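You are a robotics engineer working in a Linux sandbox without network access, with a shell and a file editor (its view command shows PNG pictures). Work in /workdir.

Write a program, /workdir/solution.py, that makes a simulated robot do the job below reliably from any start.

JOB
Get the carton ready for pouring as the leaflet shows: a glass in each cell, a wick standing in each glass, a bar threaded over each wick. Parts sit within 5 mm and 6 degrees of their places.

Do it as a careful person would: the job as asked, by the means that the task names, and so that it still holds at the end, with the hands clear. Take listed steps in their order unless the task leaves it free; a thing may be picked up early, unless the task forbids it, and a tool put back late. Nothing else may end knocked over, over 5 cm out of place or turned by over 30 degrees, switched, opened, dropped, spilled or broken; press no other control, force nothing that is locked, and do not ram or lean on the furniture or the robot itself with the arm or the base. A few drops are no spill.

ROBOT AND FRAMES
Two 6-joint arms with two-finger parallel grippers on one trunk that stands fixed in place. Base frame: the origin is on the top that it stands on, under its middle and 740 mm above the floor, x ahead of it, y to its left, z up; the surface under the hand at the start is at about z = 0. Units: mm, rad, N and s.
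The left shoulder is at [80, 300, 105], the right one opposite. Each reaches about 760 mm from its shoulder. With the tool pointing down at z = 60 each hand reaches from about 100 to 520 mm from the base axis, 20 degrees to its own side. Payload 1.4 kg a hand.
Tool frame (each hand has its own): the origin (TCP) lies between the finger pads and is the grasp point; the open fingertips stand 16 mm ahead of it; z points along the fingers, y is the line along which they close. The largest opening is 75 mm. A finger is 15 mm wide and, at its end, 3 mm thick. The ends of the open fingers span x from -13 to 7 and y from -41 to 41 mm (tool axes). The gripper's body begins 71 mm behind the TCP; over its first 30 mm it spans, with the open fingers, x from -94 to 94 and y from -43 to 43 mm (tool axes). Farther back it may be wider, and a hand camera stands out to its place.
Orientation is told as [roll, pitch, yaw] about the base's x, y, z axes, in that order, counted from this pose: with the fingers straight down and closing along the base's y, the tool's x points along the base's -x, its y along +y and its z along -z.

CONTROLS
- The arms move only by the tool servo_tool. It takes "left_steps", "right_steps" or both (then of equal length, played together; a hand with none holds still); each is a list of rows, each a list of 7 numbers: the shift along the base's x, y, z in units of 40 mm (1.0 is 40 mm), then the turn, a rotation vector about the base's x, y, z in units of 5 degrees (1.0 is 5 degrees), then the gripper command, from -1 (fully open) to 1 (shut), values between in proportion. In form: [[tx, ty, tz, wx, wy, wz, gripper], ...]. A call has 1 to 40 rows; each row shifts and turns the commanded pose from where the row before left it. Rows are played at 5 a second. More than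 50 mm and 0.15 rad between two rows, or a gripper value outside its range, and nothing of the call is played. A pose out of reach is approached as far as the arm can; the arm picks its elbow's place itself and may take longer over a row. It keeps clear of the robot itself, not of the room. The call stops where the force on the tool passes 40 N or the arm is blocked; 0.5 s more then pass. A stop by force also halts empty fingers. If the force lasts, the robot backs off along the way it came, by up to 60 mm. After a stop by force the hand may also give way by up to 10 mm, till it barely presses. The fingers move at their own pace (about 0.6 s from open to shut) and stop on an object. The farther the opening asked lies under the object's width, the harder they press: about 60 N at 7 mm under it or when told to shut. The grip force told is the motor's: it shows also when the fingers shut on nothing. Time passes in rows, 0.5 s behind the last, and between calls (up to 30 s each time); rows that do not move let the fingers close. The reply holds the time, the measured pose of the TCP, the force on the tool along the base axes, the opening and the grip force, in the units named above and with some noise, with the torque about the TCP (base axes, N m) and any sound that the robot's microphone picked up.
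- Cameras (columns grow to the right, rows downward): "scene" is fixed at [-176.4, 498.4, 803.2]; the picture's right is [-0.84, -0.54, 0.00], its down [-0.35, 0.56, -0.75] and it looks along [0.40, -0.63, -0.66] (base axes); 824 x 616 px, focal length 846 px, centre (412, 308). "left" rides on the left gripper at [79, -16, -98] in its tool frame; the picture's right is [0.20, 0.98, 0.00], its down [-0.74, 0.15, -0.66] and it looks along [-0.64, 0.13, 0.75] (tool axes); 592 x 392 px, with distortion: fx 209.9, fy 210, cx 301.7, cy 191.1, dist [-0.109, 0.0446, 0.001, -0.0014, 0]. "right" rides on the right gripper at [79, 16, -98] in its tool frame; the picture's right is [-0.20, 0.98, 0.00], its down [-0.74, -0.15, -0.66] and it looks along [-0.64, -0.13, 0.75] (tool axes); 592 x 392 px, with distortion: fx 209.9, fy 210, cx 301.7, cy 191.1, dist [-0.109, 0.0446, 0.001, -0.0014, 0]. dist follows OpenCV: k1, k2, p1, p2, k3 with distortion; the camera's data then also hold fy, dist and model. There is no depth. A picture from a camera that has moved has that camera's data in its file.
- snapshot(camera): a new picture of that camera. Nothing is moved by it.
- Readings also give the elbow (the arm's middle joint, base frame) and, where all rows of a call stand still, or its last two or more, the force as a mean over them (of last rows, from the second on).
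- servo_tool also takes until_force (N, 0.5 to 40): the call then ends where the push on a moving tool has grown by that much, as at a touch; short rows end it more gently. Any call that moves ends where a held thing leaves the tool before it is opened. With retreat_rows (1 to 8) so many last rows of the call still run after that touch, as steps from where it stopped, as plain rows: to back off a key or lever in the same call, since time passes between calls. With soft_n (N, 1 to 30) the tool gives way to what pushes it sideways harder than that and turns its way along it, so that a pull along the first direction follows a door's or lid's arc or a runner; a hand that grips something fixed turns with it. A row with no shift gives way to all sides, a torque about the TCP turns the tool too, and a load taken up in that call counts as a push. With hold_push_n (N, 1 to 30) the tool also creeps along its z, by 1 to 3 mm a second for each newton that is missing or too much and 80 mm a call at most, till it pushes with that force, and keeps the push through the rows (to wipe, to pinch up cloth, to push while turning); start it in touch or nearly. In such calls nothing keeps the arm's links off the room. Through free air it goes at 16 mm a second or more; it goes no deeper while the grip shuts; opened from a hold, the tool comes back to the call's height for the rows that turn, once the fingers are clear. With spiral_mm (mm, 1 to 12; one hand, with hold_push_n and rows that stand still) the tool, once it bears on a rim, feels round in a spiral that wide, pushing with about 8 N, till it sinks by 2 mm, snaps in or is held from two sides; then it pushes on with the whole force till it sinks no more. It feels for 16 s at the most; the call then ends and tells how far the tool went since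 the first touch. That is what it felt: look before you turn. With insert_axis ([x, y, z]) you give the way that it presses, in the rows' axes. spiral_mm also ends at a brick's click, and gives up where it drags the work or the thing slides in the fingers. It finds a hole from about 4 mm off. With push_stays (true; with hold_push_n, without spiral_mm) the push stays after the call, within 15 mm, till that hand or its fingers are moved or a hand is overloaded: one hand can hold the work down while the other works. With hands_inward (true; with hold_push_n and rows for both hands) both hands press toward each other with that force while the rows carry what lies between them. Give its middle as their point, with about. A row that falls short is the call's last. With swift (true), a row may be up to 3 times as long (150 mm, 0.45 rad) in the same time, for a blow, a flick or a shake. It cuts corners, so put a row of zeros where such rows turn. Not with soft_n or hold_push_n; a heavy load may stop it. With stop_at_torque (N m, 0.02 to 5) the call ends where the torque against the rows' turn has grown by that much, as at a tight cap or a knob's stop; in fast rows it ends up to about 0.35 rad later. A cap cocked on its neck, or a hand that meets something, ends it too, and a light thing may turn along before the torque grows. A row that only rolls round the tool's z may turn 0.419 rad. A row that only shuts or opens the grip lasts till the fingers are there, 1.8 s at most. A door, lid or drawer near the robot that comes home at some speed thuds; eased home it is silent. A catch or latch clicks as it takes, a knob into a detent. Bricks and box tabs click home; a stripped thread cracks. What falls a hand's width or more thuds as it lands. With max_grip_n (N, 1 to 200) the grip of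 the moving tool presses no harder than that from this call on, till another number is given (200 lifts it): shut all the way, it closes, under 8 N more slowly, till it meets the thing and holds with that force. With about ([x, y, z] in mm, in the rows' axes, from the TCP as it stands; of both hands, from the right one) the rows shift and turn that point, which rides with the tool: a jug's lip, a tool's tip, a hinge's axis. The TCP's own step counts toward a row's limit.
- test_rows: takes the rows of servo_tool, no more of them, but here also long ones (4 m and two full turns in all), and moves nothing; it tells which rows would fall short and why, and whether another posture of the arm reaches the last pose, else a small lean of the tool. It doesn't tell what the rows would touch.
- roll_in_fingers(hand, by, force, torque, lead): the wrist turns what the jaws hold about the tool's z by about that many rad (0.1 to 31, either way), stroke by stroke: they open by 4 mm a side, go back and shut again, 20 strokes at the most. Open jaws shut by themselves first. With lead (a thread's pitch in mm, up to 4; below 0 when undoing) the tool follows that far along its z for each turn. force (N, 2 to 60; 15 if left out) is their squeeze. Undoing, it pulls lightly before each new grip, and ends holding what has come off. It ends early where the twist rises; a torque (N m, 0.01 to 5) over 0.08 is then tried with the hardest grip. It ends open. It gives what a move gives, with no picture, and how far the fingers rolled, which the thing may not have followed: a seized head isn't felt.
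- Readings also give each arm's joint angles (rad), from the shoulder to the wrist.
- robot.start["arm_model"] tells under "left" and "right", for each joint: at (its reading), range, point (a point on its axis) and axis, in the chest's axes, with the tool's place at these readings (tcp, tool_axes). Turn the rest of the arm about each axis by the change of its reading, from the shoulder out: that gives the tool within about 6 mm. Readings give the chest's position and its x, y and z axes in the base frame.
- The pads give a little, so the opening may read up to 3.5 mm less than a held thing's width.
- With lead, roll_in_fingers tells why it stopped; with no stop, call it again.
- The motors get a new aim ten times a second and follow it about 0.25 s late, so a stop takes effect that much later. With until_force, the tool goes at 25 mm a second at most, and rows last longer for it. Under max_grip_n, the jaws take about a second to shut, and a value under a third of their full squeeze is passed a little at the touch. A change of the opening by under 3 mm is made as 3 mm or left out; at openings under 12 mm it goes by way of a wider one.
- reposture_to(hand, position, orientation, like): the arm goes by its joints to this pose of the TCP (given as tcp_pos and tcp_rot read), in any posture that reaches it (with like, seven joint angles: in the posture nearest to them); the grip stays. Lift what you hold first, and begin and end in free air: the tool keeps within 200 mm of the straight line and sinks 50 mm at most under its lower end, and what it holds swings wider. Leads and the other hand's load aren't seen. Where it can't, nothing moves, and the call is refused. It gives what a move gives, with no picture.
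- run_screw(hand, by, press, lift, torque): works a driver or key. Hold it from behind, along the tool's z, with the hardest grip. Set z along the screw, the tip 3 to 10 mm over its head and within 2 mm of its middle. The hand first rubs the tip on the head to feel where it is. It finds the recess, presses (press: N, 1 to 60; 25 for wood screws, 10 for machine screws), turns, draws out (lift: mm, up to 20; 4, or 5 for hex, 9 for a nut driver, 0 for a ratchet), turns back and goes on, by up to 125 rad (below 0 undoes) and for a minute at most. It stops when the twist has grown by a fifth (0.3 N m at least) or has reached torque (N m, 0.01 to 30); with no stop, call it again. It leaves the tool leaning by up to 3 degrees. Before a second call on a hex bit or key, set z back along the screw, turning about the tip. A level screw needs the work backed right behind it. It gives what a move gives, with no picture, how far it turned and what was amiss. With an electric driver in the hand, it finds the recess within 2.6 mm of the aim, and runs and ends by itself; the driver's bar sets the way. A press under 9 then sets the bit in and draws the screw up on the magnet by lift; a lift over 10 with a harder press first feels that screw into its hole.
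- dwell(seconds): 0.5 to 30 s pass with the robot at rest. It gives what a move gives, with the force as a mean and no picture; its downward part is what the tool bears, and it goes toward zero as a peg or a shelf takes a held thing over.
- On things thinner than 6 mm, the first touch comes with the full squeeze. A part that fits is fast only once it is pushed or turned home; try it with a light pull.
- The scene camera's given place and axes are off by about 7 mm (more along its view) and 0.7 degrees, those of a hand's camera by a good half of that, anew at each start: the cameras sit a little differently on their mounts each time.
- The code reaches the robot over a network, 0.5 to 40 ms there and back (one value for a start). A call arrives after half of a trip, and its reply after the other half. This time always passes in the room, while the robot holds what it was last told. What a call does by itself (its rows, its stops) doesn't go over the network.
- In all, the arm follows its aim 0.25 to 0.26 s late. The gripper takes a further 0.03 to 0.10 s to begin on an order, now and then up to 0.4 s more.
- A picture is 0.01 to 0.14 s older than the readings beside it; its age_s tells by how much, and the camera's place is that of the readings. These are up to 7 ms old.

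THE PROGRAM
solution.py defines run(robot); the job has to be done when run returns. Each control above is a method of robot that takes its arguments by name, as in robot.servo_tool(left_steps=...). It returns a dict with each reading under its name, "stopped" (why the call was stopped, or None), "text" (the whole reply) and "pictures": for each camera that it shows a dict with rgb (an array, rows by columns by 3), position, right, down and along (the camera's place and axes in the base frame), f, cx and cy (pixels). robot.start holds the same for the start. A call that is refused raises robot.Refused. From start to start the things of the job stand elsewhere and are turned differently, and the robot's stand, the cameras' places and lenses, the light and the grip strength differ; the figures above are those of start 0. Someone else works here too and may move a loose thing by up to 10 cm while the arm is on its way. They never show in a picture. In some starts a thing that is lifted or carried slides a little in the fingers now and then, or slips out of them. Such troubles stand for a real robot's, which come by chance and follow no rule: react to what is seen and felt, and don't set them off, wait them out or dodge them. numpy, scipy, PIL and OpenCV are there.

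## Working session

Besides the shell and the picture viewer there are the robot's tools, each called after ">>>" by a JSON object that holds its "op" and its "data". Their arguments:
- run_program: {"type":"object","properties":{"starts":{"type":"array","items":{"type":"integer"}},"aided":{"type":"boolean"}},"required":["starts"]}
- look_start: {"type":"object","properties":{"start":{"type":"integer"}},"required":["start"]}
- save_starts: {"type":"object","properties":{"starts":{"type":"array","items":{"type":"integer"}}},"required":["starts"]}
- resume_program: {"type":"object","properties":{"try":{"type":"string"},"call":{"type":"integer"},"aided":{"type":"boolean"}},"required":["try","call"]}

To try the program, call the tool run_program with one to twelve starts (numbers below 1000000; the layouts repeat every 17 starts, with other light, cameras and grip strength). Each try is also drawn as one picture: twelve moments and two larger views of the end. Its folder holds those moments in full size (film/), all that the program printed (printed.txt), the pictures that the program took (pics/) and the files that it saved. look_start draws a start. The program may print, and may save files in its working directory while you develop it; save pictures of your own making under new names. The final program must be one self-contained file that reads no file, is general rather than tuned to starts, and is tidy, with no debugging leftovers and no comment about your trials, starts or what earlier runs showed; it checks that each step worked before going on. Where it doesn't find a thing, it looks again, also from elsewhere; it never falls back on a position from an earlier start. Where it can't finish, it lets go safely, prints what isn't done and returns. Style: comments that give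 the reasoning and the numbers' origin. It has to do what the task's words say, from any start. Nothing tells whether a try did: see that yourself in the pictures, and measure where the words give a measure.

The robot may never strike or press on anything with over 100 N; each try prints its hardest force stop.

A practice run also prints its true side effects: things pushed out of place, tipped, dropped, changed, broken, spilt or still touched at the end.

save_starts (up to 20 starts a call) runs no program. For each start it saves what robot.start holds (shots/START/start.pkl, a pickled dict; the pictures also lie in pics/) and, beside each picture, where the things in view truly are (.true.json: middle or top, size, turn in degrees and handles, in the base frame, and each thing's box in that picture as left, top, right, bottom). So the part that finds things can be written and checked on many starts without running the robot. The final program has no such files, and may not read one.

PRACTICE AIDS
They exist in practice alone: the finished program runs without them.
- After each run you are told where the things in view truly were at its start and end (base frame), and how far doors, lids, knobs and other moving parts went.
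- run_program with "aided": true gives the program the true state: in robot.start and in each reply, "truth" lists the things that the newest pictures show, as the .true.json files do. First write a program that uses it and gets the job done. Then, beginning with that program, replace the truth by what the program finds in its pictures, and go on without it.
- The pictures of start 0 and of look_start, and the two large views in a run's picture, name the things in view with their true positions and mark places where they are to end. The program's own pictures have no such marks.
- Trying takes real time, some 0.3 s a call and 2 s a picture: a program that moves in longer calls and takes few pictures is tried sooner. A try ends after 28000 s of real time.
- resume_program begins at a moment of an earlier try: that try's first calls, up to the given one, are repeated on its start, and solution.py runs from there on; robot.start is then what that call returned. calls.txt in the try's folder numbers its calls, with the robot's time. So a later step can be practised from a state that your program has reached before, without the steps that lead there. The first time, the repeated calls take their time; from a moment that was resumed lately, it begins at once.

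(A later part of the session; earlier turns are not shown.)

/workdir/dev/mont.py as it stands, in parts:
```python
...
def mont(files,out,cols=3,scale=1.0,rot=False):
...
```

View /workdir/pics/a.png

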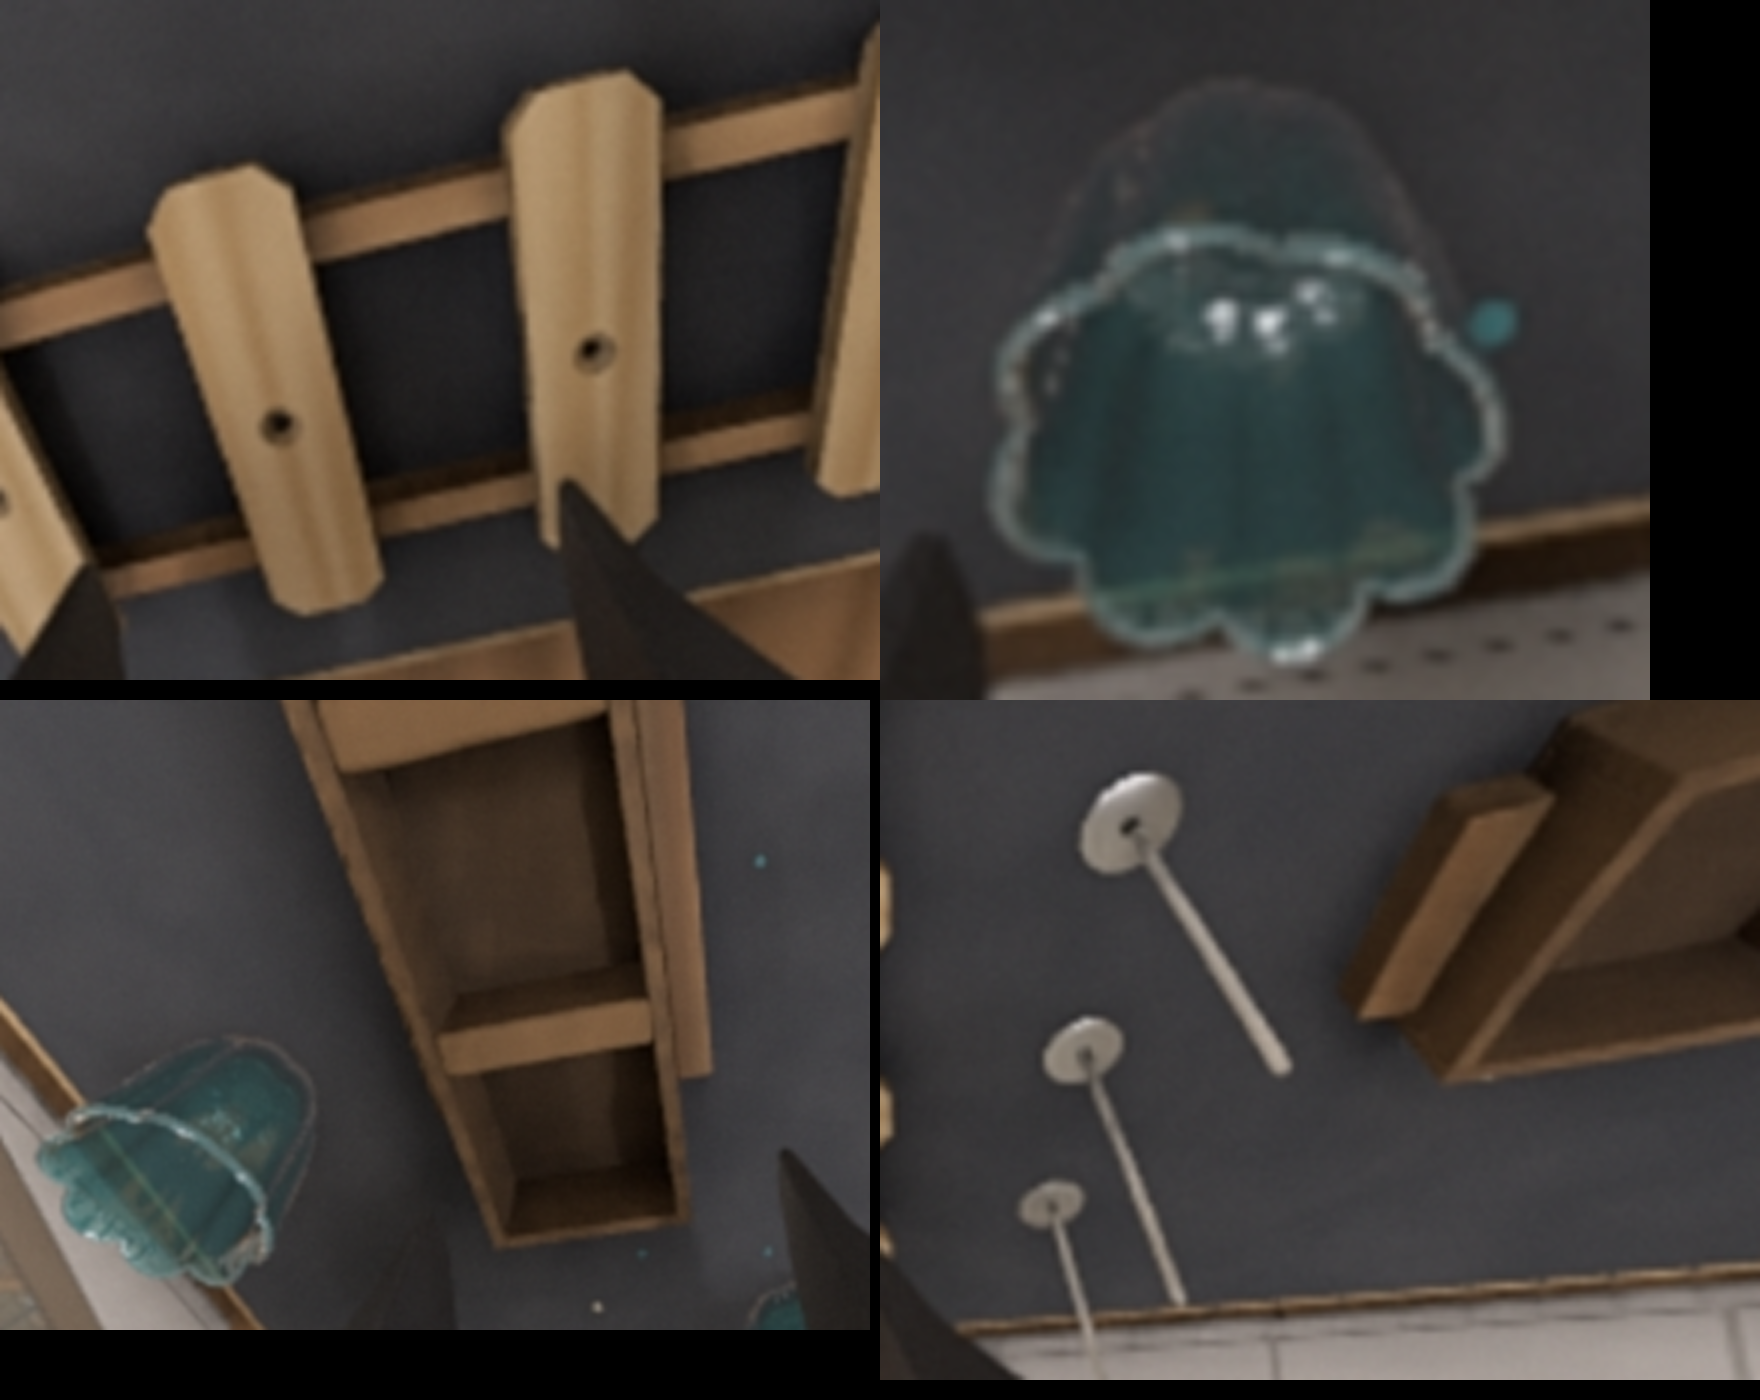

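```bash
cd /workdir; cat > dev/kin.py <<'EOF'
import numpy as np
from scipy.spatial.transform import Rotation as Rot
R0=np.diag([-1.,1,-1])
def rpy2R(r): return Rot.from_euler('xyz',r).as_matrix()@R0
def T_(R,p):
    T=np.eye(4); T[:3,:3]=R; T[:3,3]=p; return T
def ortho(R):
    u,s,v=np.linalg.svd(R); return u@v
def expR(w):
    w=np.asarray(w,float); a=np.linalg.norm(w)
    K=np.array([[0,-w[2],w[1]],[w[2],0,-w[0]],[-w[1],w[0],0]])
    if a<1e-9: return np.eye(3)+K
    return np.eye(3)+np.sin(a)/a*K+(1-np.cos(a))/a/a*K@K
def logR(R): return Rot.from_matrix(R).as_rotvec()
IDX=[0,1,3,4,5,6]
class Kin:
    def __init__(s,start,h):
        m=start['arm_model'][h]; c=np.array([0,0,105.])
        s.at=np.array(m['at'])[IDX]; s.pt=np.array(m['point'])[IDX]+c
        s.ax=np.array(m['axis'])[IDX]; s.ax/=np.linalg.norm(s.ax,axis=1)[:,None]
        s.rng=np.array(m['range'])[IDX]
        s.T0=T_(ortho(np.array(m['tool_axes']).T),np.array(m['tcp'])+c)
    def chain(s,q):
        T=np.eye(4); P=[];A=[]
        for i in range(6):
            P.append(T[:3,:3]@s.pt[i]+T[:3,3]); A.append(T[:3,:3]@s.ax[i])
            R=expR(s.ax[i]*(q[i]-s.at[i])); T=T@T_(R,s.pt[i]-R@s.pt[i])
        return T@s.T0,np.array(P),np.array(A)
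    def fk(s,q): return s.chain(q)[0]
    def ik(s,T,q):
        q=np.array(q,float)
        for it in range(50):
            F,P,A=s.chain(q)
            e=np.r_[T[:3,3]-F[:3,3],200*logR(T[:3,:3]@F[:3,:3].T)]
            if np.abs(e).max()<1e-4: break
            J=np.vstack([np.cross(A,F[:3,3]-P).T,200*A.T])
            d=np.linalg.solve(J.T@J+1*np.eye(6),J.T@e)
            q+=d*min(1,0.3/np.abs(d).max())
        return q
def tcpT(r,h): return T_(rpy2R(r[h+'_tcp_rot']),r[h+'_tcp_pos'])
def camT(p): return T_(ortho(np.array([p['right'],p['down'],p['along']]).T),p['position'])
EOF
cat > dev/an1.py <<'EOF'
import sys,pickle; sys.path.insert(0,'dev')
from kin import *
np.set_printoptions(precision=1,suppress=True,linewidth=200)
L=pickle.load(open(sys.argv[1],'rb')); st=L[0][2]; h='right'
K=Kin(st,h); C=tcpT(st,h); qp=None
for n,k,r in L:
    if n=='servo_tool' and h+'_steps' in k:
        for row in k[h+'_steps']:
            C[:3,3]+=np.array(row[:3])*40; C[:3,:3]=expR(np.radians(np.array(row[3:6])*5))@C[:3,:3]
        qr=np.array(r[h+'_joint angles'])[IDX]
        q=K.ik(tcpT(r,h),qr); qc=K.ik(C,q)
        print((q-qr)*1e3,'cmd-q',(qc-q)*1e3,'dq',(q-qp)*1e3 if qp is not None else '',np.array(r[h+'_contact_force']))
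        qp=q; last=r
    if n=='snapshot' and k['camera']==h:
        print('MOUNT',np.round((np.linalg.inv(tcpT(last,h))@camT(r['pictures'][h]))[:3].ravel(),3).tolist())
EOF
python3 dev/an1.py runs/002_start0/log.pkl | cut -c1-200
```

```text
[-0.4  0.7 -0.   0.8 -0.4 -0.4] cmd-q [ 1.  -0.3  0.8 -0.4  0.  -1. ] dq  [-0.3 -0.2  0.2]
[-0.4  0.7 -0.   0.8 -0.4 -0.4] cmd-q [ 1.  -0.3  0.8 -0.4  0.  -1. ] dq [0. 0. 0. 0. 0. 0.] [ 0.5  0.2 -0.7]
[-0.4  0.7 -0.   0.8 -0.4 -0.4] cmd-q [ 1.  -0.3  0.8 -0.4  0.  -1. ] dq [0. 0. 0. 0. 0. 0.] [ 1.  -0.3 -0.3]
[-0.4  0.7 -0.   0.8 -0.4 -0.4] cmd-q [ 1.  -0.3  0.8 -0.4  0.  -1. ] dq [0. 0. 0. 0. 0. 0.] [-0.2  1.   0.3]
MOUNT [-0.2, -0.739, -0.643, 78.442, 0.98, -0.151, -0.132, 15.871, 0.0, -0.656, 0.755, -97.827]
[-0.2  0.1 -1.6  1.1  0.2 -0.7] cmd-q [  4.9 -13.2  20.2 -21.2   8.6  -6.6] dq [  12.2 -225.6   23.4  -54.7   12.6    1.7] [ 0.9 -0.8  1.5]
[-0.4 -1.2 -0.2 -1.6  0.3 -0. ] cmd-q [  1.7  13.4 -17.3 -16.5  -0.5  22.6] dq [1045.8   21.7   -7.6   -9.7  -22.9 1010.7] [-1.2 -0.7 -1.1]
MOUNT [-0.205, -0.739, -0.642, 77.997, 0.979, -0.155, -0.134, 16.618, -0.001, -0.656, 0.755, -97.861]
[-1.1  0.9 -0.1 -0.2 -0.1  0.8] cmd-q [  4.   17.9 -23.2  -3.1  -0.4  12.9] dq [  1.3 237.  -15.9   8.4   1.5  42.8] [-1.7 -0.3 -0.6]
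MOUNT [-0.201, -0.739, -0.643, 78.413, 0.98, -0.152, -0.131, 15.637, -0.001, -0.656, 0.755, -97.992]
[ 0.   1.1  1.  -0.1  1.3 -0.1] cmd-q [  1.5  21.1 -23.3  -2.6   0.1  10.5] dq [ 1.1  0.2 -3.9  0.1 -0.5  1.1] [-1.9 -0.3 -0.7]
[ 0.4 -0.   0.3  0.6  0.5 -1.7] cmd-q [  1.9  19.7 -23.7  -2.7   1.   10.9] dq [-1.6  4.9 -3.7  0.7 -0.9 -1.6] [-0.6 -0.4 -0.5]
[-0.3  1.3  0.9 -1.2  1.3 -0.4] cmd-q [  1.3  18.8 -22.4  -1.3   0.1   8.3] dq [-0.7  4.4 -5.4 -0.8  0.9  1.3] [-1.2 -1.  -1.6]
[-0.8  0.9 -0.5 -0.   0.4 -0.9] cmd-q [  0.4  17.7 -18.1  -1.8   1.    7.4] dq [-0.4  4.6 -8.4  1.2 -1.  -0.4] [-1.8 -0.8 -0.2]
[ 0.4 -1.7  0.9 -1.8  0.3 -1.8] cmd-q [  0.   17.8 -20.6   0.7   1.    7. ] dq [-0.9  3.4 -1.6 -1.8 -0.  -0.9] [-1.7  0.  -0.5]
[ 1.   0.7 -1.5  1.2  0.8 -1.1] cmd-q [ -1.9  17.9 -17.4  -1.7   0.6   5.1] dq [ 0.6  3.4 -7.4  3.   0.4  0.6] [-1.7 -1.5 -1.2]
[-0.  -1.1 -0.5  0.1  0.8 -0.1] cmd-q [ -1.6  14.2 -14.3  -1.2   0.6   5.4] dq [ 1.   0.2  1.  -1.2  0.   1. ] [-0.8 -0.7 -0.9]
[ 0.3 -1.  -0.7  0.1  0.8  0.2] cmd-q [-0.6 10.6 -9.9 -1.9  0.6  6.4] dq [ 0.3  0.2 -0.2  0.   0.   0.3] [-0.8 -0.8 -0.4]
[-0.4 -1.   0.2 -0.7  0.8 -0.5] cmd-q [-0.7  7.1 -6.7 -1.7  0.6  8.4] dq [ 1.3 -0.   0.8 -0.8 -0.  -0.7] [-0.6 -0.5 -0.8]
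[ 0.   0.8  0.4 -0.8  0.8 -2.1] cmd-q [ 0.2  3.9 -2.8 -2.3  0.6  9.2] dq [ 0.4 -0.2  0.2 -0.   0.   0.4] [-0.3 -0.1 -0.4]
[ 0.3  1.   0.6 -0.1  0.8 -1.8] cmd-q [ 1.2  0.2  1.1 -2.6  0.7 10.3] dq [ 0.3  0.2  0.2 -0.4  0.   0.3] [-0.2 -0.6  0.5]
[ 0.   0.8  0.8 -0.1  0.8 -2.1] cmd-q [ 2.8 -3.1  5.  -3.2  0.7 11.9] dq [-0.3 -0.2  0.2 -0.  -0.  -0.3] [ 1.6 -0.6  0.2]
[ 0.2 -0.4  1.  -1.1  1.3  0. ] cmd-q [ 3.  -5.3  7.8 -2.8  0.2 10.1] dq [ 1.1 -1.2  1.3 -1.   0.5  3.1] [ 0.2 -0.3  0.8]
[ 0.2 -0.8  1.5 -1.2  1.3  1. ] cmd-q [ 4.3 -8.4 11.4 -3.3  0.2 10.4] dq [ 0.  -0.4  0.5 -0.1  0.   1. ] [ 1.3 -0.4  0.7]
[ 0.2 -0.3 -1.2  0.8  0.5 -0.9] cmd-q [  3.6 -12.4  16.1  -5.9   1.1   9.6] dq [ 2.1  0.5 -0.7  2.  -0.8  2.1] [1.9 0.5 0.4]
[ 0.2  1.1 -2.6  1.3  0.6  0.1] cmd-q [  5.  -17.1  17.4  -6.9   1.   10. ] dq [-0.   1.3  2.6  0.5  0.1  1. ] [1.1 0.3 0.7]
[-1.4 -0.1  0.2 -1.3 -0.7 -0.5] cmd-q [  4.  -18.4  11.7  -4.8   2.3   8.9] dq [ 2.4 -2.2  9.8 -2.6 -1.2  2.4] [1.  0.4 1. ]
[-1.2  0.8 -0.7 -0.4  0.7 -0.3] cmd-q [  5.1 -20.7  11.5  -6.3   0.9  10.1] dq [ 0.2 -1.1  4.2  0.9  1.4  0.2] [2.2 0.  0.3]
[-1.2  0.8 -0.7 -0.4  0.7 -0.3] cmd-q [  3.8 -17.3   7.5  -5.8   0.9   8.7] dq [0. 0. 0. 0. 0. 0.] [1.2 0.6 0.9]
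[-1.2  0.8 -0.7 -0.4  0.7 -0.3] cmd-q [  2.4 -13.9   3.5  -5.2   0.9   7.4] dq [0. 0. 0. 0. 0. 0.] [1.7 0.8 1.7]
[-1.2  0.8 -1.   0.   0.7 -0.3] cmd-q [  1.1 -10.4  -0.1  -5.1   0.8   6. ] dq [-0.  -0.  -0.4  0.4 -0.   0. ] [ 0.2  0.2 -0.5]
[-1.9  0.8 -1.1  0.   0.7 -1. ] cmd-q [ 0.4 -7.  -4.1 -4.5  0.8  5.4] dq [-0.7  0.  -0.   0.  -0.  -0.7] [ 0.1  0.6 -0.6]
[-2.  -0.9  0.5  0.1  0.7 -1.1] cmd-q [-0.8 -3.9 -7.7 -4.   0.8  4.2] dq [-0.1  0.3 -0.4  0.1 -0.  -0.1] [ 0.2 -0.2  0.2]
[-1.6 -0.4  0.1  0.1  0.7 -0.6] cmd-q [ -0.6  -0.8 -11.3  -3.5   0.8   2.4] dq [-1.5  0.4 -0.5  0.1  0.   0.5] [ 0.1  0.4 -0.8]
[-0.6 -0.3 -0.5  0.6  0.7  0.4] cmd-q [  1.3   0.7 -12.6  -3.6   0.8   4.3] dq [ 1.   0.1 -0.5  0.4  0.   1. ] [-1.3 -0.1 -0.4]
[-0.9 -0.3 -1.   1.   0.7  0. ] cmd-q [  2.5   2.2 -14.   -3.7   0.9   7.4] dq [ 1.7  0.1 -0.5  0.4 -0.  -0.3] [-1.  -0.8 -0.1]
[ 0.  -0.5 -0.6  0.2  0.3  1. ] cmd-q [  4.4   4.1 -13.4  -2.7   1.4   9.3] dq [ 0.9 -0.2 -2.6 -0.7 -0.5  0.9] [-1.3 -0.6 -0.5]
[-0.1 -0.2 -1.3  0.7  0.3  0.8] cmd-q [  7.4   5.4 -14.5  -2.9   1.5  12.3] dq [-0.1  0.3 -0.8  0.5 -0.  -0.1] [-0.2  0.  -1.1]
[ 0.8 -0.   0.5  0.8  1.2  0.7] cmd-q [  6.3   6.8 -14.3  -2.7   0.6  11.3] dq [ 3.9  0.2 -2.1  0.2  0.9  3.9] [-0.6 -0.8 -1.6]
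[ 0.6 -0.3 -0.7  0.5  2.1  1.5] cmd-q [  5.4   8.8 -15.1  -2.1  -0.2  10.4] dq [ 3.7 -0.3 -1.2 -0.3  0.9  3.7] [-0.8 -0.2 -0.3]
[-0.1 -0.9  0.1 -0.5  0.3  0.8] cmd-q [  3.2   7.8 -13.9  -1.4   1.5   8.2] dq [-0.7 -0.6  0.8 -1.  -1.8 -0.7] [-1.2 -0.6 -0.1]
[-0.5 -0.8 -0.1 -0.5  0.3  0.4] cmd-q [  0.8   5.9 -11.7  -1.7   1.5   5.8] dq [-0.4  0.2 -0.2  0.  -0.  -0.4] [-0.4 -0.4 -0.5]
[-0.2 -0.5 -0.8 -0.   0.3 -0.3] cmd-q [-0.4  4.  -9.1 -2.5  1.4  3.6] dq [-1.7  0.3 -0.7  0.4 -0.  -0.7] [-1.3 -0.4 -1.3]
[-1.6  0.1 -0.9  0.4 -0.2  0.3] cmd-q [-1.8  1.8 -7.1 -3.2  1.8  0.2] dq [-1.5  0.6 -0.1  0.4 -0.4  0.5] [ 0.5 -0.1 -0.8]
[ 0.6  0.3 -1.2  0.5 -0.2  0.5] cmd-q [-2.8  0.  -4.9 -3.5  1.7 -2.9] dq [-1.8  0.2 -0.3  0.   0.   0.2] [-0.5  1.2 -0.4]
[ 0.3  0.2 -1.   0.4 -0.2  0.2] cmd-q [-5.4 -1.4 -3.2 -3.8  1.7 -5.4] dq [-0.3 -0.2  0.2 -0.  -0.  -0.3] [ 0.2 -0.8 -0.1]
[-0.2  0.3 -1.2  0.5 -0.2 -0.3] cmd-q [-4.8 -3.1 -1.2 -4.1  1.6 -6.8] dq [-3.5  0.1 -0.2  0.  -0.  -1.5] [-0.6  0.3 -0.1]
[ 0.3  0.4 -1.7  0.9 -0.2  0.2] cmd-q [-4.1 -4.8  1.2 -4.8  1.6 -6.2] dq [-3.5  0.1 -0.5  0.4 -0.  -3.5] [ 0.3  0.3 -0.4]
[-1.  -0.2 -0.6  0.4 -0.3 -1.1] cmd-q [-2.8 -5.8  1.9 -4.5  1.6 -4.8] dq [-4.3 -0.6  1.2 -0.5 -0.1 -4.3] [ 0.8  0.5 -0.5]
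[-0.3 -0.5 -0.2  0.3 -0.3 -0.3] cmd-q [-4.4 -7.   3.3 -4.7  1.6 -6.4] dq [-1.3 -0.3  0.3 -0.  -0.  -1.3] [ 0.   0.3 -0.3]
[-1.7 -1.9  1.1 -1.4  0.5 -0.8] cmd-q [-2.8 -7.2  3.8 -3.3  0.7 -4.8] dq [-4.5 -1.4  1.3 -1.7  0.8 -4.5] [ 0.3  0.7 -0.2]
[-0.  -2.1  1.3 -1.4  0.5 -0.1] cmd-q [-5.4 -8.5  5.4 -3.5  0.6 -7.4] dq [-0.3 -0.2  0.2 -0.  -0.  -0.3] [ 1.4 -0.1  0.3]
[-0.5 -0.4 -0.4  0.4 -0.4 -0.6] cmd-q [-2.1 -8.7  5.3 -5.   1.6 -4.1] dq [-0.5  1.7 -1.6  1.8 -0.9 -0.4] [ 0.6  0.5 -0.2]
[-1.1 -0.5 -0.3  0.4 -0.4 -1.2] cmd-q [-0.5 -7.1  3.4 -4.7  1.6 -0.5] dq [ 1.4 -0.1  0.1 -0.  -0.  -0.6] [-0.2 -0.1  0.4]
[ 0.7 -0.6  0.3 -0.1 -0.4 -0.4] cmd-q [-0.4 -5.4  1.  -4.1  1.7  1.6] dq [ 2.8 -0.1  0.6 -0.4  0.   0.8] [ 0.9 -0.8 -0.2]
[-0.  -1.3  0.9 -0.9  0.1 -1.1] cmd-q [ 1.1 -3.2 -1.4 -2.9  1.3  4.1] dq [ 1.3 -0.6  0.6 -0.9  0.4  0.3] [ 0.5 -1.1 -0.6]
[-1.4 -0.9  0.5 -0.9  0.1 -0.5] cmd-q [ 3.4 -1.9 -2.9 -2.7  1.4  6.4] dq [ 0.6  0.3 -0.4  0.1  0.   0.6] [ 0.9  0.  -0.4]
[-0.2 -0.7  0.2 -0.8  0.1 -1.3] cmd-q [ 5.1 -0.6 -4.4 -2.5  1.4 10.1] dq [ 1.2  0.3 -0.3  0.  -0.  -0.8] [-0.7  0.6 -1. ]
[-1.9 -0.5  0.  -0.8  0.1 -1. ] cmd-q [ 4.8 -0.9 -8.   1.4  1.4  9.8] dq [ 0.3  0.2 -0.2  0.   0.   0.3] [ 0.4 -0.4 -1. ]
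[-0.2 -0.7 -0.2 -0.4  0.1 -1.3] cmd-q [  5.1  -0.9 -11.6   5.    1.4  10.1] dq [-0.3 -0.2 -0.2  0.4 -0.  -0.3] [-0.5 -0.5 -1.5]
[-0.1 -1.1 -0.1 -0.1  0.1 -1.2] cmd-q [  5.   -0.7 -15.4   8.6   1.4   9.9] dq [ 0.1 -0.4  0.   0.3  0.   0.1] [-0.6  0.1 -0.1]
[-1.7 -1.6  1.4 -1.9  0.9 -0.8] cmd-q [  4.6  -0.3 -18.7  13.3   0.6   9.6] dq [ 0.3 -0.5 -0.5 -0.8  0.9  0.3] [-1.3  0.1 -0.5]
[-1.1 -0.3 -2.4  1.4  0.1 -0.1] cmd-q [  3.9  -1.7 -17.8  12.    1.4   8.9] dq [ 0.7  1.3 -4.7  5.3 -0.8  0.7] [-0.8 -0.2 -0.5]
[-1.6 -0.6 -0.2  0.4  0.5 -0.7] cmd-q [  4.5  -1.5 -12.8   9.9   1.    9.5] dq [-0.6 -0.3 -8.8  6.   0.4 -0.6] [-1.5 -0.1 -0.6]
[-1.  -1.5  0.4 -0.9  1.4 -0.1] cmd-q [ 3.9 -0.6 -9.5  5.3  0.1  8.9] dq [ 0.6 -0.8  0.6  0.7  0.9  0.6] [-0.9 -0.5 -0.4]
[-1.2 -1.1 -0.  -0.8  1.4 -0.3] cmd-q [ 4.  -0.8 -5.3  1.3  0.1  9. ] dq [-0.1  0.3 -0.4  0.1 -0.  -0.1] [-0.9  0.3 -0.1]
[-0.2 -1.  -0.2  1.2  1.4  0.7] cmd-q [ 3.  -0.8 -1.4 -2.7  0.1  8. ] dq [ 1.   0.1 -0.1  0.   0.   1. ] [ 0.1 -0.2 -0.4]
[-0.8 -1.   0.2  0.4  0.5  0.1] cmd-q [ 3.7 -0.6  2.  -5.8  1.   8.7] dq [-0.6 -0.   0.4 -0.8 -0.9 -0.6] [-1.1  0.2  0.7]
[-0.8 -1.   0.2  0.4  0.5  0.1] cmd-q [ 3.7 -0.4  5.8 -9.7  1.   8.7] dq [0. 0. 0. 0. 0. 0.] [0.  0.  0.7]
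[-1.7 -0.6  0.1  1.1 -1.  -0.8] cmd-q [ 4.6 -0.7  9.7 -9.4  2.5  9.6] dq [-0.9  0.4 -0.2 -4.3 -1.4 -0.9] [1.2 0.  0.6]
[-0.5  0.4 -3.1  1.8  0.8  0.3] cmd-q [  3.4  -1.5  12.6 -10.1   0.7   8.5] dq [ 1.1  1.   0.9 -3.3  1.8  1.1] [1.1 0.3 1.5]
[-0.  -0.8 -1.1  1.   0.8  0.8] cmd-q [  2.9  -0.1  11.3 -10.2   0.7   7.9] dq [ 0.5 -1.2  5.  -3.8  0.   0.5] [1.1 0.7 0.5]
[-0.9  0.1  0.6 -1.5  0.8 -0.1] cmd-q [ 3.8  1.3  9.3 -9.6  0.7  8.8] dq [-0.9 -1.1  5.7 -4.6 -0.  -0.9] [ 1.3 -0.4  0.4]
[-0.9 -1.1  0.2 -1.5 -0.1 -0. ] cmd-q [  3.8   0.7  13.4 -10.5   1.6   8.8] dq [ 0.   0.8 -0.4 -3.  -0.9  0. ] [ 0.2 -0.5  0.5]
[-0.2 -0.7  0.1  1.7  0.9  1.7] cmd-q [  2.1   0.5  12.2 -11.7   0.7   7.1] dq [ 1.7  0.5  4.9 -2.7  1.   1.7] [1.2 0.2 1.2]
[-0.  -0.1 -2.5  1.8  0.9  1.8] cmd-q [  1.9   0.3  16.4 -15.8   0.6   6.9] dq [ 0.2  0.5 -0.6  0.1  0.   0.2] [1.  1.1 0.8]
[ 0.1 -0.5 -1.7  1.4  0.9  2. ] cmd-q [  1.8   0.3  12.  -11.4   0.6   6.8] dq [ 0.1 -0.3  0.8 -0.5  0.   0.1] [1.2 0.  0.9]
[ 0.8 -0.6 -1.5  1.4  0.9  1.7] cmd-q [ 2.1  0.2  8.1 -7.4  0.7  7.1] dq [-0.3 -0.2  0.2 -0.  -0.  -0.3] [0.8 0.4 1. ]
[ 0.8 -0.6 -1.5  1.4  0.9  1.7] cmd-q [ 2.1  0.   4.5 -3.5  0.7  7.1] dq [0. 0. 0. 0. 0. 0.] [0.2 0.7 0.4]
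[ 0.7 -1.1 -0.9  1.3  0.8  1.5] cmd-q [2.2 0.3 0.2 0.5 0.7 7.3] dq [-0.2 -0.5  0.6 -0.1 -0.  -0.2] [ 1.2 -0.6 -0.3]
[ 0.4 -1.2 -0.9  1.3  0.9  0.2] cmd-q [ 1.5  0.1 -3.6  4.5  0.6  6.6] dq [ 0.7 -0.   0.  -0.   0.   0.7] [-0.1  0.1 -0.3]
[ 0.1 -1.3 -1.1 -0.4  0.9  1.9] cmd-q [ 1.8  0.1 -7.2  8.   0.6  6.8] dq [-0.3 -0.2 -0.2  0.4 -0.  -0.3] [ 0.4 -0.5 -0.9]
[ 1.  -1.4 -1.  -0.4  0.9 -1.2] cmd-q [ 1.9  0.2 -7.2  8.1  0.6  6. ] dq [-0.1 -0.1  0.1 -0.   0.   0.9] [-0.2  0.  -0.4]
MOUNT [-0.202, -0.739, -0.643, 78.212, 0.979, -0.153, -0.132, 15.923, -0.0, -0.656, 0.755, -98.149]
[ 0.2 -1.3  0.4  0.   0.9  1.1] cmd-q [ 1.6  0.  -6.7  7.6  0.6  5.7] dq [ 0.3  0.1 -0.6  0.4  0.   0.3] [-0.1 -0.7 -0.5]
MOUNT [-0.201, -0.739, -0.643, 78.212, 0.979, -0.152, -0.132, 15.822, -0.0, -0.656, 0.755, -98.05]
[ 0.1 -0.9  0.   0.1  0.9  1. ] cmd-q [ 1.8 -0.3 -6.3  7.6  0.6  5.8] dq [-0.1  0.3 -0.4  0.1 -0.  -0.1] [-1.2 -0.7 -0.3]
MOUNT [-0.201, -0.739, -0.643, 78.31, 0.98, -0.152, -0.132, 15.822, -0.001, -0.656, 0.755, -98.152]
[ 0.7 -1.1 -0.7  0.2  0.1 -1.4] cmd-q [  6.1 -16.9  15.6   2.1   2.7 -24.6] dq [  194.5   -56.2    64.3    12.1    -0.8 -1358.4] [1.3 0.7 0.5]
MOUNT [-0.198, -0.74, -0.643, 78.901, 0.98, -0.15, -0.13, 15.758, -0.001, -0.656, 0.755, -97.558]
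[-1.1  1.5  0.1  0.7  0.2 -1.2] cmd-q [  6.   18.3 -11.7  -9.1   6.   15.4] dq [ 180.2  225.7 -211.3   -9.6   -1.9  105.2] [-0.1 -1.1 -0.4]
MOUNT [-0.203, -0.739, -0.643, 79.025, 0.979, -0.153, -0.133, 16.379, 0.0, -0.657, 0.754, -98.019]
[-0.2  1.1 -3.8  2.2 -0.  -0.3] cmd-q [ -4.   27.  -27.5  17.6   5.7  24.5] dq [-317.1  380.6 -608.8  212.6    1.7 1274.9] [-2.4 -1.9 -1.2]
MOUNT [-0.203, -0.739, -0.643, 78.647, 0.979, -0.153, -0.134, 16.199, 0.001, -0.657, 0.754, -97.58]
[-1.   0.2 -0.6  1.9 -2.  -0. ] cmd-q [ -6.1 -17.9  11.7 -24.8  -8.9   6.2] dq [ -12.8 -531.9  573.1 -503.4  -19.    31.3] [0.7 0.6 0.6]
MOUNT [-0.202, -0.736, -0.646, 77.798, 0.979, -0.155, -0.131, 16.175, -0.004, -0.659, 0.752, -97.156]
[-0.2  0.2 -1.5  0.6 -2.2 -1.5] cmd-q [ -7.1  -9.5   8.8 -21.3 -17.3 -21.9] dq [-238.2 -396.   354.2 -275.2  -16.2 -219.4] [0.9 0.1 0.9]
MOUNT [-0.2, -0.738, -0.645, 78.085, 0.98, -0.152, -0.13, 15.901, -0.002, -0.657, 0.753, -97.384]
[-0.9 -1.7 -0.4  0.   0.4 -0.2] cmd-q [ -9.    6.2 -18.4  25.2  -9.   10.1] dq [-362.7  -27.9  -10.9  532.4    7.6  347.3] [-0.8  0.8 -1.5]
MOUNT [-0.201, -0.74, -0.641, 78.328, 0.98, -0.151, -0.133, 16.262, 0.002, -0.655, 0.756, -98.008]
[-0.3  0.7  0.2  0.5 -0.4  0.6] cmd-q [ -2.4  22.5 -25.8   7.6  -0.   18. ] dq [-617.3  171.4 -150.4   24.4  -16.9  202.8] [-0.7  1.1 -1.6]
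MOUNT [-0.203, -0.739, -0.643, 78.06, 0.979, -0.152, -0.134, 16.695, 0.001, -0.657, 0.754, -97.596]
[-0.1  0.5  0.6  0.3  0.5 -0.1] cmd-q [ -0.6  17.1   6.4 -15.3  13.9   7.6] dq [  -5.9  226.8  131.4 -110.1   32.9    3.3] [-0.5 -0.5 -0.9]
MOUNT [-0.201, -0.738, -0.644, 78.084, 0.979, -0.152, -0.132, 16.732, -0.0, -0.657, 0.754, -97.862]
[-0.9 -0.4  0.7 -1.6 -0.4 -0. ] cmd-q [  6.3  -8.  -28.2  12.4  -3.3 -10.8] dq [  203.3  -222.9   -72.9    51.     51.2 -1357.9] [ 0.  -0.5 -1.2]
MOUNT [-0.199, -0.739, -0.643, 77.937, 0.98, -0.15, -0.13, 15.69, -0.0, -0.656, 0.754, -97.694]
```

```bash
cd /workdir; cat > dev/e2.py <<'EOF'
import pickle,time
LOG=[]
def toolR(h,p,tilt,yaw,side=0):
    b=np.array([60,300 if h=='left' else -300]); a=np.arctan2(p[1]-b[1],p[0]-b[0])
    return expR([0,0,a])@expR([np.radians(side),0,0])@expR([0,-np.radians(tilt),0])@expR([0,0,np.radians(yaw)])@R0
class Arm:
    def __init__(s,robot,h):
        s.r=robot; s.h=h; s.K=Kin(robot.start,h); s.C=tcpT(robot.start,h); s.q=s.K.at.copy(); s.g=-1
    def call(s,name,**k):
        r=getattr(s.r,name)(**k); LOG.append((name,k,r)); return r
    def play(s,Ts):
        rows=[]
        for T in Ts:
            rows.append(list((T[:3,3]-s.C[:3,3])/40)+list(np.degrees(logR(T[:3,:3]@s.C[:3,:3].T))/5)+[s.g]); s.C=T.copy()
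        r=s.call('servo_tool',**{s.h+'_steps':rows})
        if r['stopped']: print('STOP',r['stopped'])
        return r
    def goq(s,q):
        n=int(np.ceil(max(np.abs(q-s.q).max()/0.085,1)))
        while True:
            Ts=[s.K.fk(s.q+(q-s.q)*(i+1)/n) for i in range(n)]
            A=[s.C]+Ts
            if all(np.linalg.norm(a[:3,3]-b[:3,3])<35 and np.linalg.norm(logR(a[:3,:3]@b[:3,:3].T))<0.12 for a,b in zip(A,Ts)): break
            n+=1
        for i in range(0,n,40): r=s.play(Ts[i:i+40])
        s.q=q.copy(); return r
    def sol(s,T):
        p=T[:3,3]
        q0=np.array([0,0.3,1.6,1.0,1.57,0])
        q=s.K.ik(T,q0)
        ok=np.abs(s.K.fk(q)-T).max()<0.05 and (q>s.K.rng[:,0]+0.05).all() and (q<s.K.rng[:,1]-0.05).all()
        return q if ok else None
    def snap(s): return s.call('snapshot',camera=s.h)
def run(robot):
    LOG.append(('start',{},robot.start))
    rng=np.random.default_rng(1)
    try:
        for h in ('right','left'):
            a=Arm(robot,h); home=a.q.copy()
            p=a.C[:3,3].copy(); p[2]=170
            up=a.sol(T_(toolR(h,p,20,0),p)); a.goq(up); a.snap()
            n=0
            while n<(45 if h=='right' else 25):
                p=np.array([rng.uniform(200,400),rng.uniform(-480,0) if h=='right' else rng.uniform(-80,200),rng.uniform(150,190)])
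                q=a.sol(T_(toolR(h,p,rng.uniform(0,35),rng.uniform(-100,100),rng.uniform(-20,20)),p))
                if q is None: continue
                if min(a.K.fk(a.q+(q-a.q)*t)[2,3] for t in np.linspace(0,1,10))<145: continue
                a.goq(q); a.snap(); n+=1
            if h=='right':
                cx,cy=[t['centre'][:2] for t in robot.start['truth'] if t['name']=='pouring carton'][0]
                for dy,yaw in ((-60,0),(0,0),(60,0),(60,80),(0,80),(0,-70)):
                    p=np.array([cx,cy+dy,160.]); b=np.degrees(np.arctan2(p[1]+300,p[0]-60))
                    q=a.sol(T_(toolR(h,p,15,yaw-b),p))
                    if q is None: continue
                    a.goq(q); a.snap()
                    p[2]=100; q2=a.sol(T_(toolR(h,p,0,yaw-b),p))
                    if q2 is None: continue
                    a.goq(q2); a.snap(); a.goq(q); a.snap()
            a.goq(up)
        a.call('snapshot',camera='scene')
    finally: pickle.dump(LOG,open('log.pkl','wb'))
EOF
cat dev/kin.py dev/e2.py > solution.py
```

```text
(no output)
```

>>> {"op": "run_program", "data": {"starts": [0,2,9,11], "aided": true}}

```text
start 0: the program ran to its end; ended at 290 s after 183 calls; force stops 0; side effects: none; picture: runs/003_start0/film.png
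truly, at the start (base frame, mm): petal glass middle [248.0, 32.0, 43.0], turned -2.0 degrees; long wick middle [225.0, -365.0, 59.0], turned -90.0 degrees; centring bar middle [225.0, -465.0, 28.0], turned -90.0 degrees; petal glass middle [156.0, 25.0, 43.0], turned 49.0 degrees; long wick middle [285.0, -365.0, 59.0], turned -90.0 degrees; centring bar middle [285.0, -465.0, 28.0], turned -90.0 degrees; petal glass middle [313.0, 172.0, 43.0], turned 80.0 degrees; long wick middle [345.0, -365.0, 59.0], turned -90.0 degrees; centring bar middle [345.0, -465.0, 28.0], turned -90.0 degrees; petal glass middle [410.0, -97.0, 43.0], turned -88.0 degrees; long wick middle [405.0, -365.0, 59.0], turned -90.0 degrees; centring bar middle [405.0, -465.0, 28.0], turned -90.0 degrees; pouring carton middle [315.0, -170.0, 30.0], turned -90.0 degrees; dark grey work board middle [315.0, -170.0, 14.0], turned -90.0 degrees; wicking leaflet middle [590.0, -198.0, 133.0], turned -90.0 degrees
truly, at the end (base frame, mm): petal glass middle [248.0, 32.0, 43.0], turned -2.0 degrees; long wick middle [225.0, -365.0, 59.0], turned -90.0 degrees; centring bar middle [225.0, -465.0, 28.0], turned -90.0 degrees; petal glass middle [156.0, 25.0, 43.0], turned 49.0 degrees; long wick middle [285.0, -365.0, 59.0], turned -90.0 degrees; centring bar middle [285.0, -465.0, 28.0], turned -90.0 degrees; petal glass middle [313.0, 172.0, 43.0], turned 80.0 degrees; long wick middle [345.0, -365.0, 59.0], turned -90.0 degrees; centring bar middle [345.0, -465.0, 28.0], turned -90.0 degrees; petal glass middle [410.0, -97.0, 43.0], turned -88.0 degrees; long wick middle [405.0, -365.0, 59.0], turned -90.0 degrees; centring bar middle [405.0, -465.0, 28.0], turned -90.0 degrees; pouring carton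 middle [315.0, -170.0, 30.0], turned -90.0 degrees; dark grey work board middle [315.0, -170.0, 14.0], turned -90.0 degrees; wicking leaflet middle [590.0, -198.0, 133.0], turned -90.0 degrees

start 2: the program ran to its end; ended at 282 s after 183 calls; force stops 0; side effects: none; picture: runs/003_start2/film.png
truly, at the start (base frame, mm): petal glass middle [307.0, 159.0, 43.0], turned -54.0 degrees; long wick middle [275.0, -415.0, 59.0], turned -90.0 degrees; centring bar middle [275.0, -515.0, 28.0], turned -90.0 degrees; petal glass middle [263.0, -29.0, 43.0], turned -115.0 degrees; long wick middle [335.0, -415.0, 59.0], turned -90.0 degrees; centring bar middle [335.0, -515.0, 28.0], turned -90.0 degrees; petal glass middle [402.0, 127.0, 43.0], turned -130.0 degrees; long wick middle [395.0, -415.0, 59.0], turned -90.0 degrees; centring bar middle [395.0, -515.0, 28.0], turned -90.0 degrees; petal glass middle [463.0, -79.0, 43.0], turned 75.0 degrees; long wick middle [455.0, -415.0, 59.0], turned -90.0 degrees; centring bar middle [455.0, -515.0, 28.0], turned -90.0 degrees; pouring carton middle [365.0, -220.0, 30.0], turned -90.0 degrees; dark grey work board middle [365.0, -220.0, 14.0], turned -90.0 degrees
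truly, at the end (base frame, mm): petal glass middle [307.0, 159.0, 43.0], turned -54.0 degrees; long wick middle [275.0, -415.0, 59.0], turned -90.0 degrees; centring bar middle [275.0, -515.0, 28.0], turned -90.0 degrees; petal glass middle [263.0, -29.0, 43.0], turned -115.0 degrees; long wick middle [335.0, -415.0, 59.0], turned -90.0 degrees; centring bar middle [335.0, -515.0, 28.0], turned -90.0 degrees; petal glass middle [402.0, 127.0, 43.0], turned -130.0 degrees; long wick middle [395.0, -415.0, 59.0], turned -90.0 degrees; centring bar middle [395.0, -515.0, 28.0], turned -90.0 degrees; petal glass middle [463.0, -79.0, 43.0], turned 75.0 degrees; long wick middle [455.0, -415.0, 59.0], turned -90.0 degrees; centring bar middle [455.0, -515.0, 28.0], turned -90.0 degrees; pouring carton middle [365.0, -220.0, 30.0], turned -90.0 degrees; dark grey work board middle [365.0, -220.0, 14.0], turned -90.0 degrees

start 9: the program ran to its end; ended at 284 s after 175 calls; force stops 0; side effects: none; picture: runs/003_start9/film.png
truly, at the start (base frame, mm): petal glass middle [331.0, 175.0, 43.0], turned -126.0 degrees; long wick middle [275.0, -265.0, 59.0], turned -90.0 degrees; centring bar middle [275.0, -365.0, 28.0], turned -90.0 degrees; petal glass middle [235.0, -149.0, 43.0], turned -85.0 degrees; long wick middle [335.0, -265.0, 59.0], turned -90.0 degrees; centring bar middle [335.0, -365.0, 28.0], turned -90.0 degrees; petal glass middle [403.0, 277.0, 43.0], turned -98.0 degrees; long wick middle [395.0, -265.0, 59.0], turned -90.0 degrees; centring bar middle [395.0, -365.0, 28.0], turned -90.0 degrees; petal glass middle [447.0, 125.0, 43.0], turned 172.0 degrees; long wick middle [455.0, -265.0, 59.0], turned -90.0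 degrees; centring bar middle [455.0, -365.0, 28.0], turned -90.0 degrees; pouring carton middle [365.0, -70.0, 30.0], turned -90.0 degrees; dark grey work board middle [365.0, -70.0, 14.0], turned -90.0 degrees; wicking leaflet middle [635.0, -70.0, 133.0], turned -90.0 degrees
truly, at the end (base frame, mm): long wick middle [275.0, -265.0, 59.0], turned -90.0 degrees; centring bar middle [275.0, -365.0, 28.0], turned -90.0 degrees; petal glass middle [235.0, -149.0, 43.0], turned -85.0 degrees; long wick middle [335.0, -265.0, 59.0], turned -90.0 degrees; centring bar middle [335.0, -365.0, 28.0], turned -90.0 degrees; petal glass middle [403.0, 277.0, 43.0], turned -98.0 degrees; long wick middle [395.0, -265.0, 59.0], turned -90.0 degrees; centring bar middle [395.0, -365.0, 28.0], turned -90.0 degrees; petal glass middle [447.0, 125.0, 43.0], turned 172.0 degrees; long wick middle [455.0, -265.0, 59.0], turned -90.0 degrees; centring bar middle [455.0, -365.0, 28.0], turned -90.0 degrees; pouring carton middle [365.0, -70.0, 30.0], turned -90.0 degrees; dark grey work board middle [365.0, -70.0, 14.0], turned -90.0 degrees; wicking leaflet middle [635.0, -70.0, 133.0], turned -90.0 degrees

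start 11: the program ran to its end; ended at 290 s after 183 calls; force stops 0; side effects: none; picture: runs/003_start11/film.png
truly, at the start (base frame, mm): petal glass middle [160.0, 45.0, 43.0], turned -34.0 degrees; long wick middle [225.0, -415.0, 59.0], turned -90.0 degrees; centring bar middle [225.0, -515.0, 28.0], turned -90.0 degrees; petal glass middle [189.0, -94.0, 43.0], turned 32.0 degrees; long wick middle [285.0, -415.0, 59.0], turned -90.0 degrees; centring bar middle [285.0, -515.0, 28.0], turned -90.0 degrees; petal glass middle [535.0, 40.0, 21.0], turned -93.0 degrees; long wick middle [345.0, -415.0, 59.0], turned -90.0 degrees; centring bar middle [345.0, -515.0, 28.0], turned -90.0 degrees; petal glass middle [395.0, -328.0, 43.0], turned -142.0 degrees; long wick middle [405.0, -415.0, 59.0], turned -90.0 degrees; centring bar middle [405.0, -515.0, 28.0], turned -90.0 degrees; pouring carton middle [315.0, -220.0, 30.0], turned -90.0 degrees; dark grey work board middle [315.0, -220.0, 14.0], turned -90.0 degrees
truly, at the end (base frame, mm): petal glass middle [160.0, 45.0, 43.0], turned -34.0 degrees; long wick middle [225.0, -415.0, 59.0], turned -90.0 degrees; centring bar middle [225.0, -515.0, 28.0], turned -90.0 degrees; petal glass middle [189.0, -94.0, 43.0], turned 32.0 degrees; long wick middle [285.0, -415.0, 59.0], turned -90.0 degrees; centring bar middle [285.0, -515.0, 28.0], turned -90.0 degrees; petal glass middle [535.0, 40.0, 21.0], turned -93.0 degrees; long wick middle [345.0, -415.0, 59.0], turned -90.0 degrees; centring bar middle [345.0, -515.0, 28.0], turned -90.0 degrees; petal glass middle [395.0, -328.0, 43.0], turned -142.0 degrees; long wick middle [405.0, -415.0, 59.0], turned -90.0 degrees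; centring bar middle [405.0, -515.0, 28.0], turned -90.0 degrees; pouring carton middle [315.0, -220.0, 30.0], turned -90.0 degrees; dark grey work board middle [315.0, -220.0, 14.0], turned -90.0 degrees
```

```bash
ls /workdir/runs; df -h /workdir
```

```text
002_start0
003_start0
003_start11
003_start2
003_start9
Filesystem      Size  Used Avail Use% Mounted on
/dev/vda        252G  1.9G   80G   3% /
```

```bash
cd /workdir; cat > dev/cam.py <<'EOF'
import cv2,pickle
from kin import *
def proj(p,T,P):
    X=(np.asarray(P,float)-T[:3,3])@T[:3,:3]
    z=np.maximum(X[...,2],1e-3); x=X[...,0]/z; y=X[...,1]/z
    if 'dist' in p:
        k1,k2,p1,p2,k3=p['dist']; r2=x*x+y*y; r=1+k1*r2+k2*r2*r2
        x,y=x*r+2*p1*x*y+p2*(r2+2*x*x), y*r+p1*(r2+2*y*y)+2*p2*x*y
    return np.stack([p['f']*x+p['cx'],p.get('fy',p['f'])*y+p['cy']],-1),X[...,2]
def shots(run):
    L=pickle.load(open(run+'/log.pkl','rb')); st=L[0][2]; out=[]; last=st
    for c in ('scene','left','right'): out.append((c,st['pictures'][c],st))
    for n,k,r in L[1:]:
        if 'left_tcp_pos' in r: last=r
        if n=='snapshot': out.append((k['camera'],r['pictures'][k['camera']],last))
    return st,out
def rect(p,T,z,x0,x1,y0,y1,s):
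    ys,xs=np.meshgrid(np.arange(y1,y0,-1/s),np.arange(x1,x0,-1/s))
    uv,d=proj(p,T,np.stack([xs,ys,np.full_like(xs,z)],-1)); uv=np.clip(uv,-10,2000).astype(np.float32)
    return cv2.remap(p['rgb'][...,::-1].copy(),uv[...,0],uv[...,1],cv2.INTER_CUBIC)
EOF
cat > dev/t1.py <<'EOF'
import sys; sys.path.insert(0,'dev')
from cam import *; from mont import mont
ims=[]
for run,idx in (('runs/003_start0',[5,9,50,51]),('runs/003_start2',[5,9,50,51]),('runs/003_start11',[5,9,50,80])):
    st,S=shots(run); c=[t['centre'] for t in st['truth'] if t['name']=='pouring carton'][0]
    for i in idx:
        h,p,r=S[i]; T=camT(p); T[:2,3]-=c[:2]; im=p['rgb'][...,::-1].copy()
        for a,b,z in ((160,380,13),(29.5,122.5,46)):
            cs=np.array([[a,b,z],[a,-b,z],[-a,-b,z],[-a,b,z],[a,b,z]])
            P=np.concatenate([np.linspace(u,v,200) for u,v in zip(cs,cs[1:])]); uv,d=proj(p,T,P)
            for u,dd in zip(uv,d):
                if dd>10 and abs(u).max()<1000: cv2.circle(im,tuple(np.round(u).astype(int)),0,(0,255,0))
        ims.append(im)
mont(ims,'pics/a.png',3)
EOF
python3 dev/t1.py
```

```text
(no output)
```

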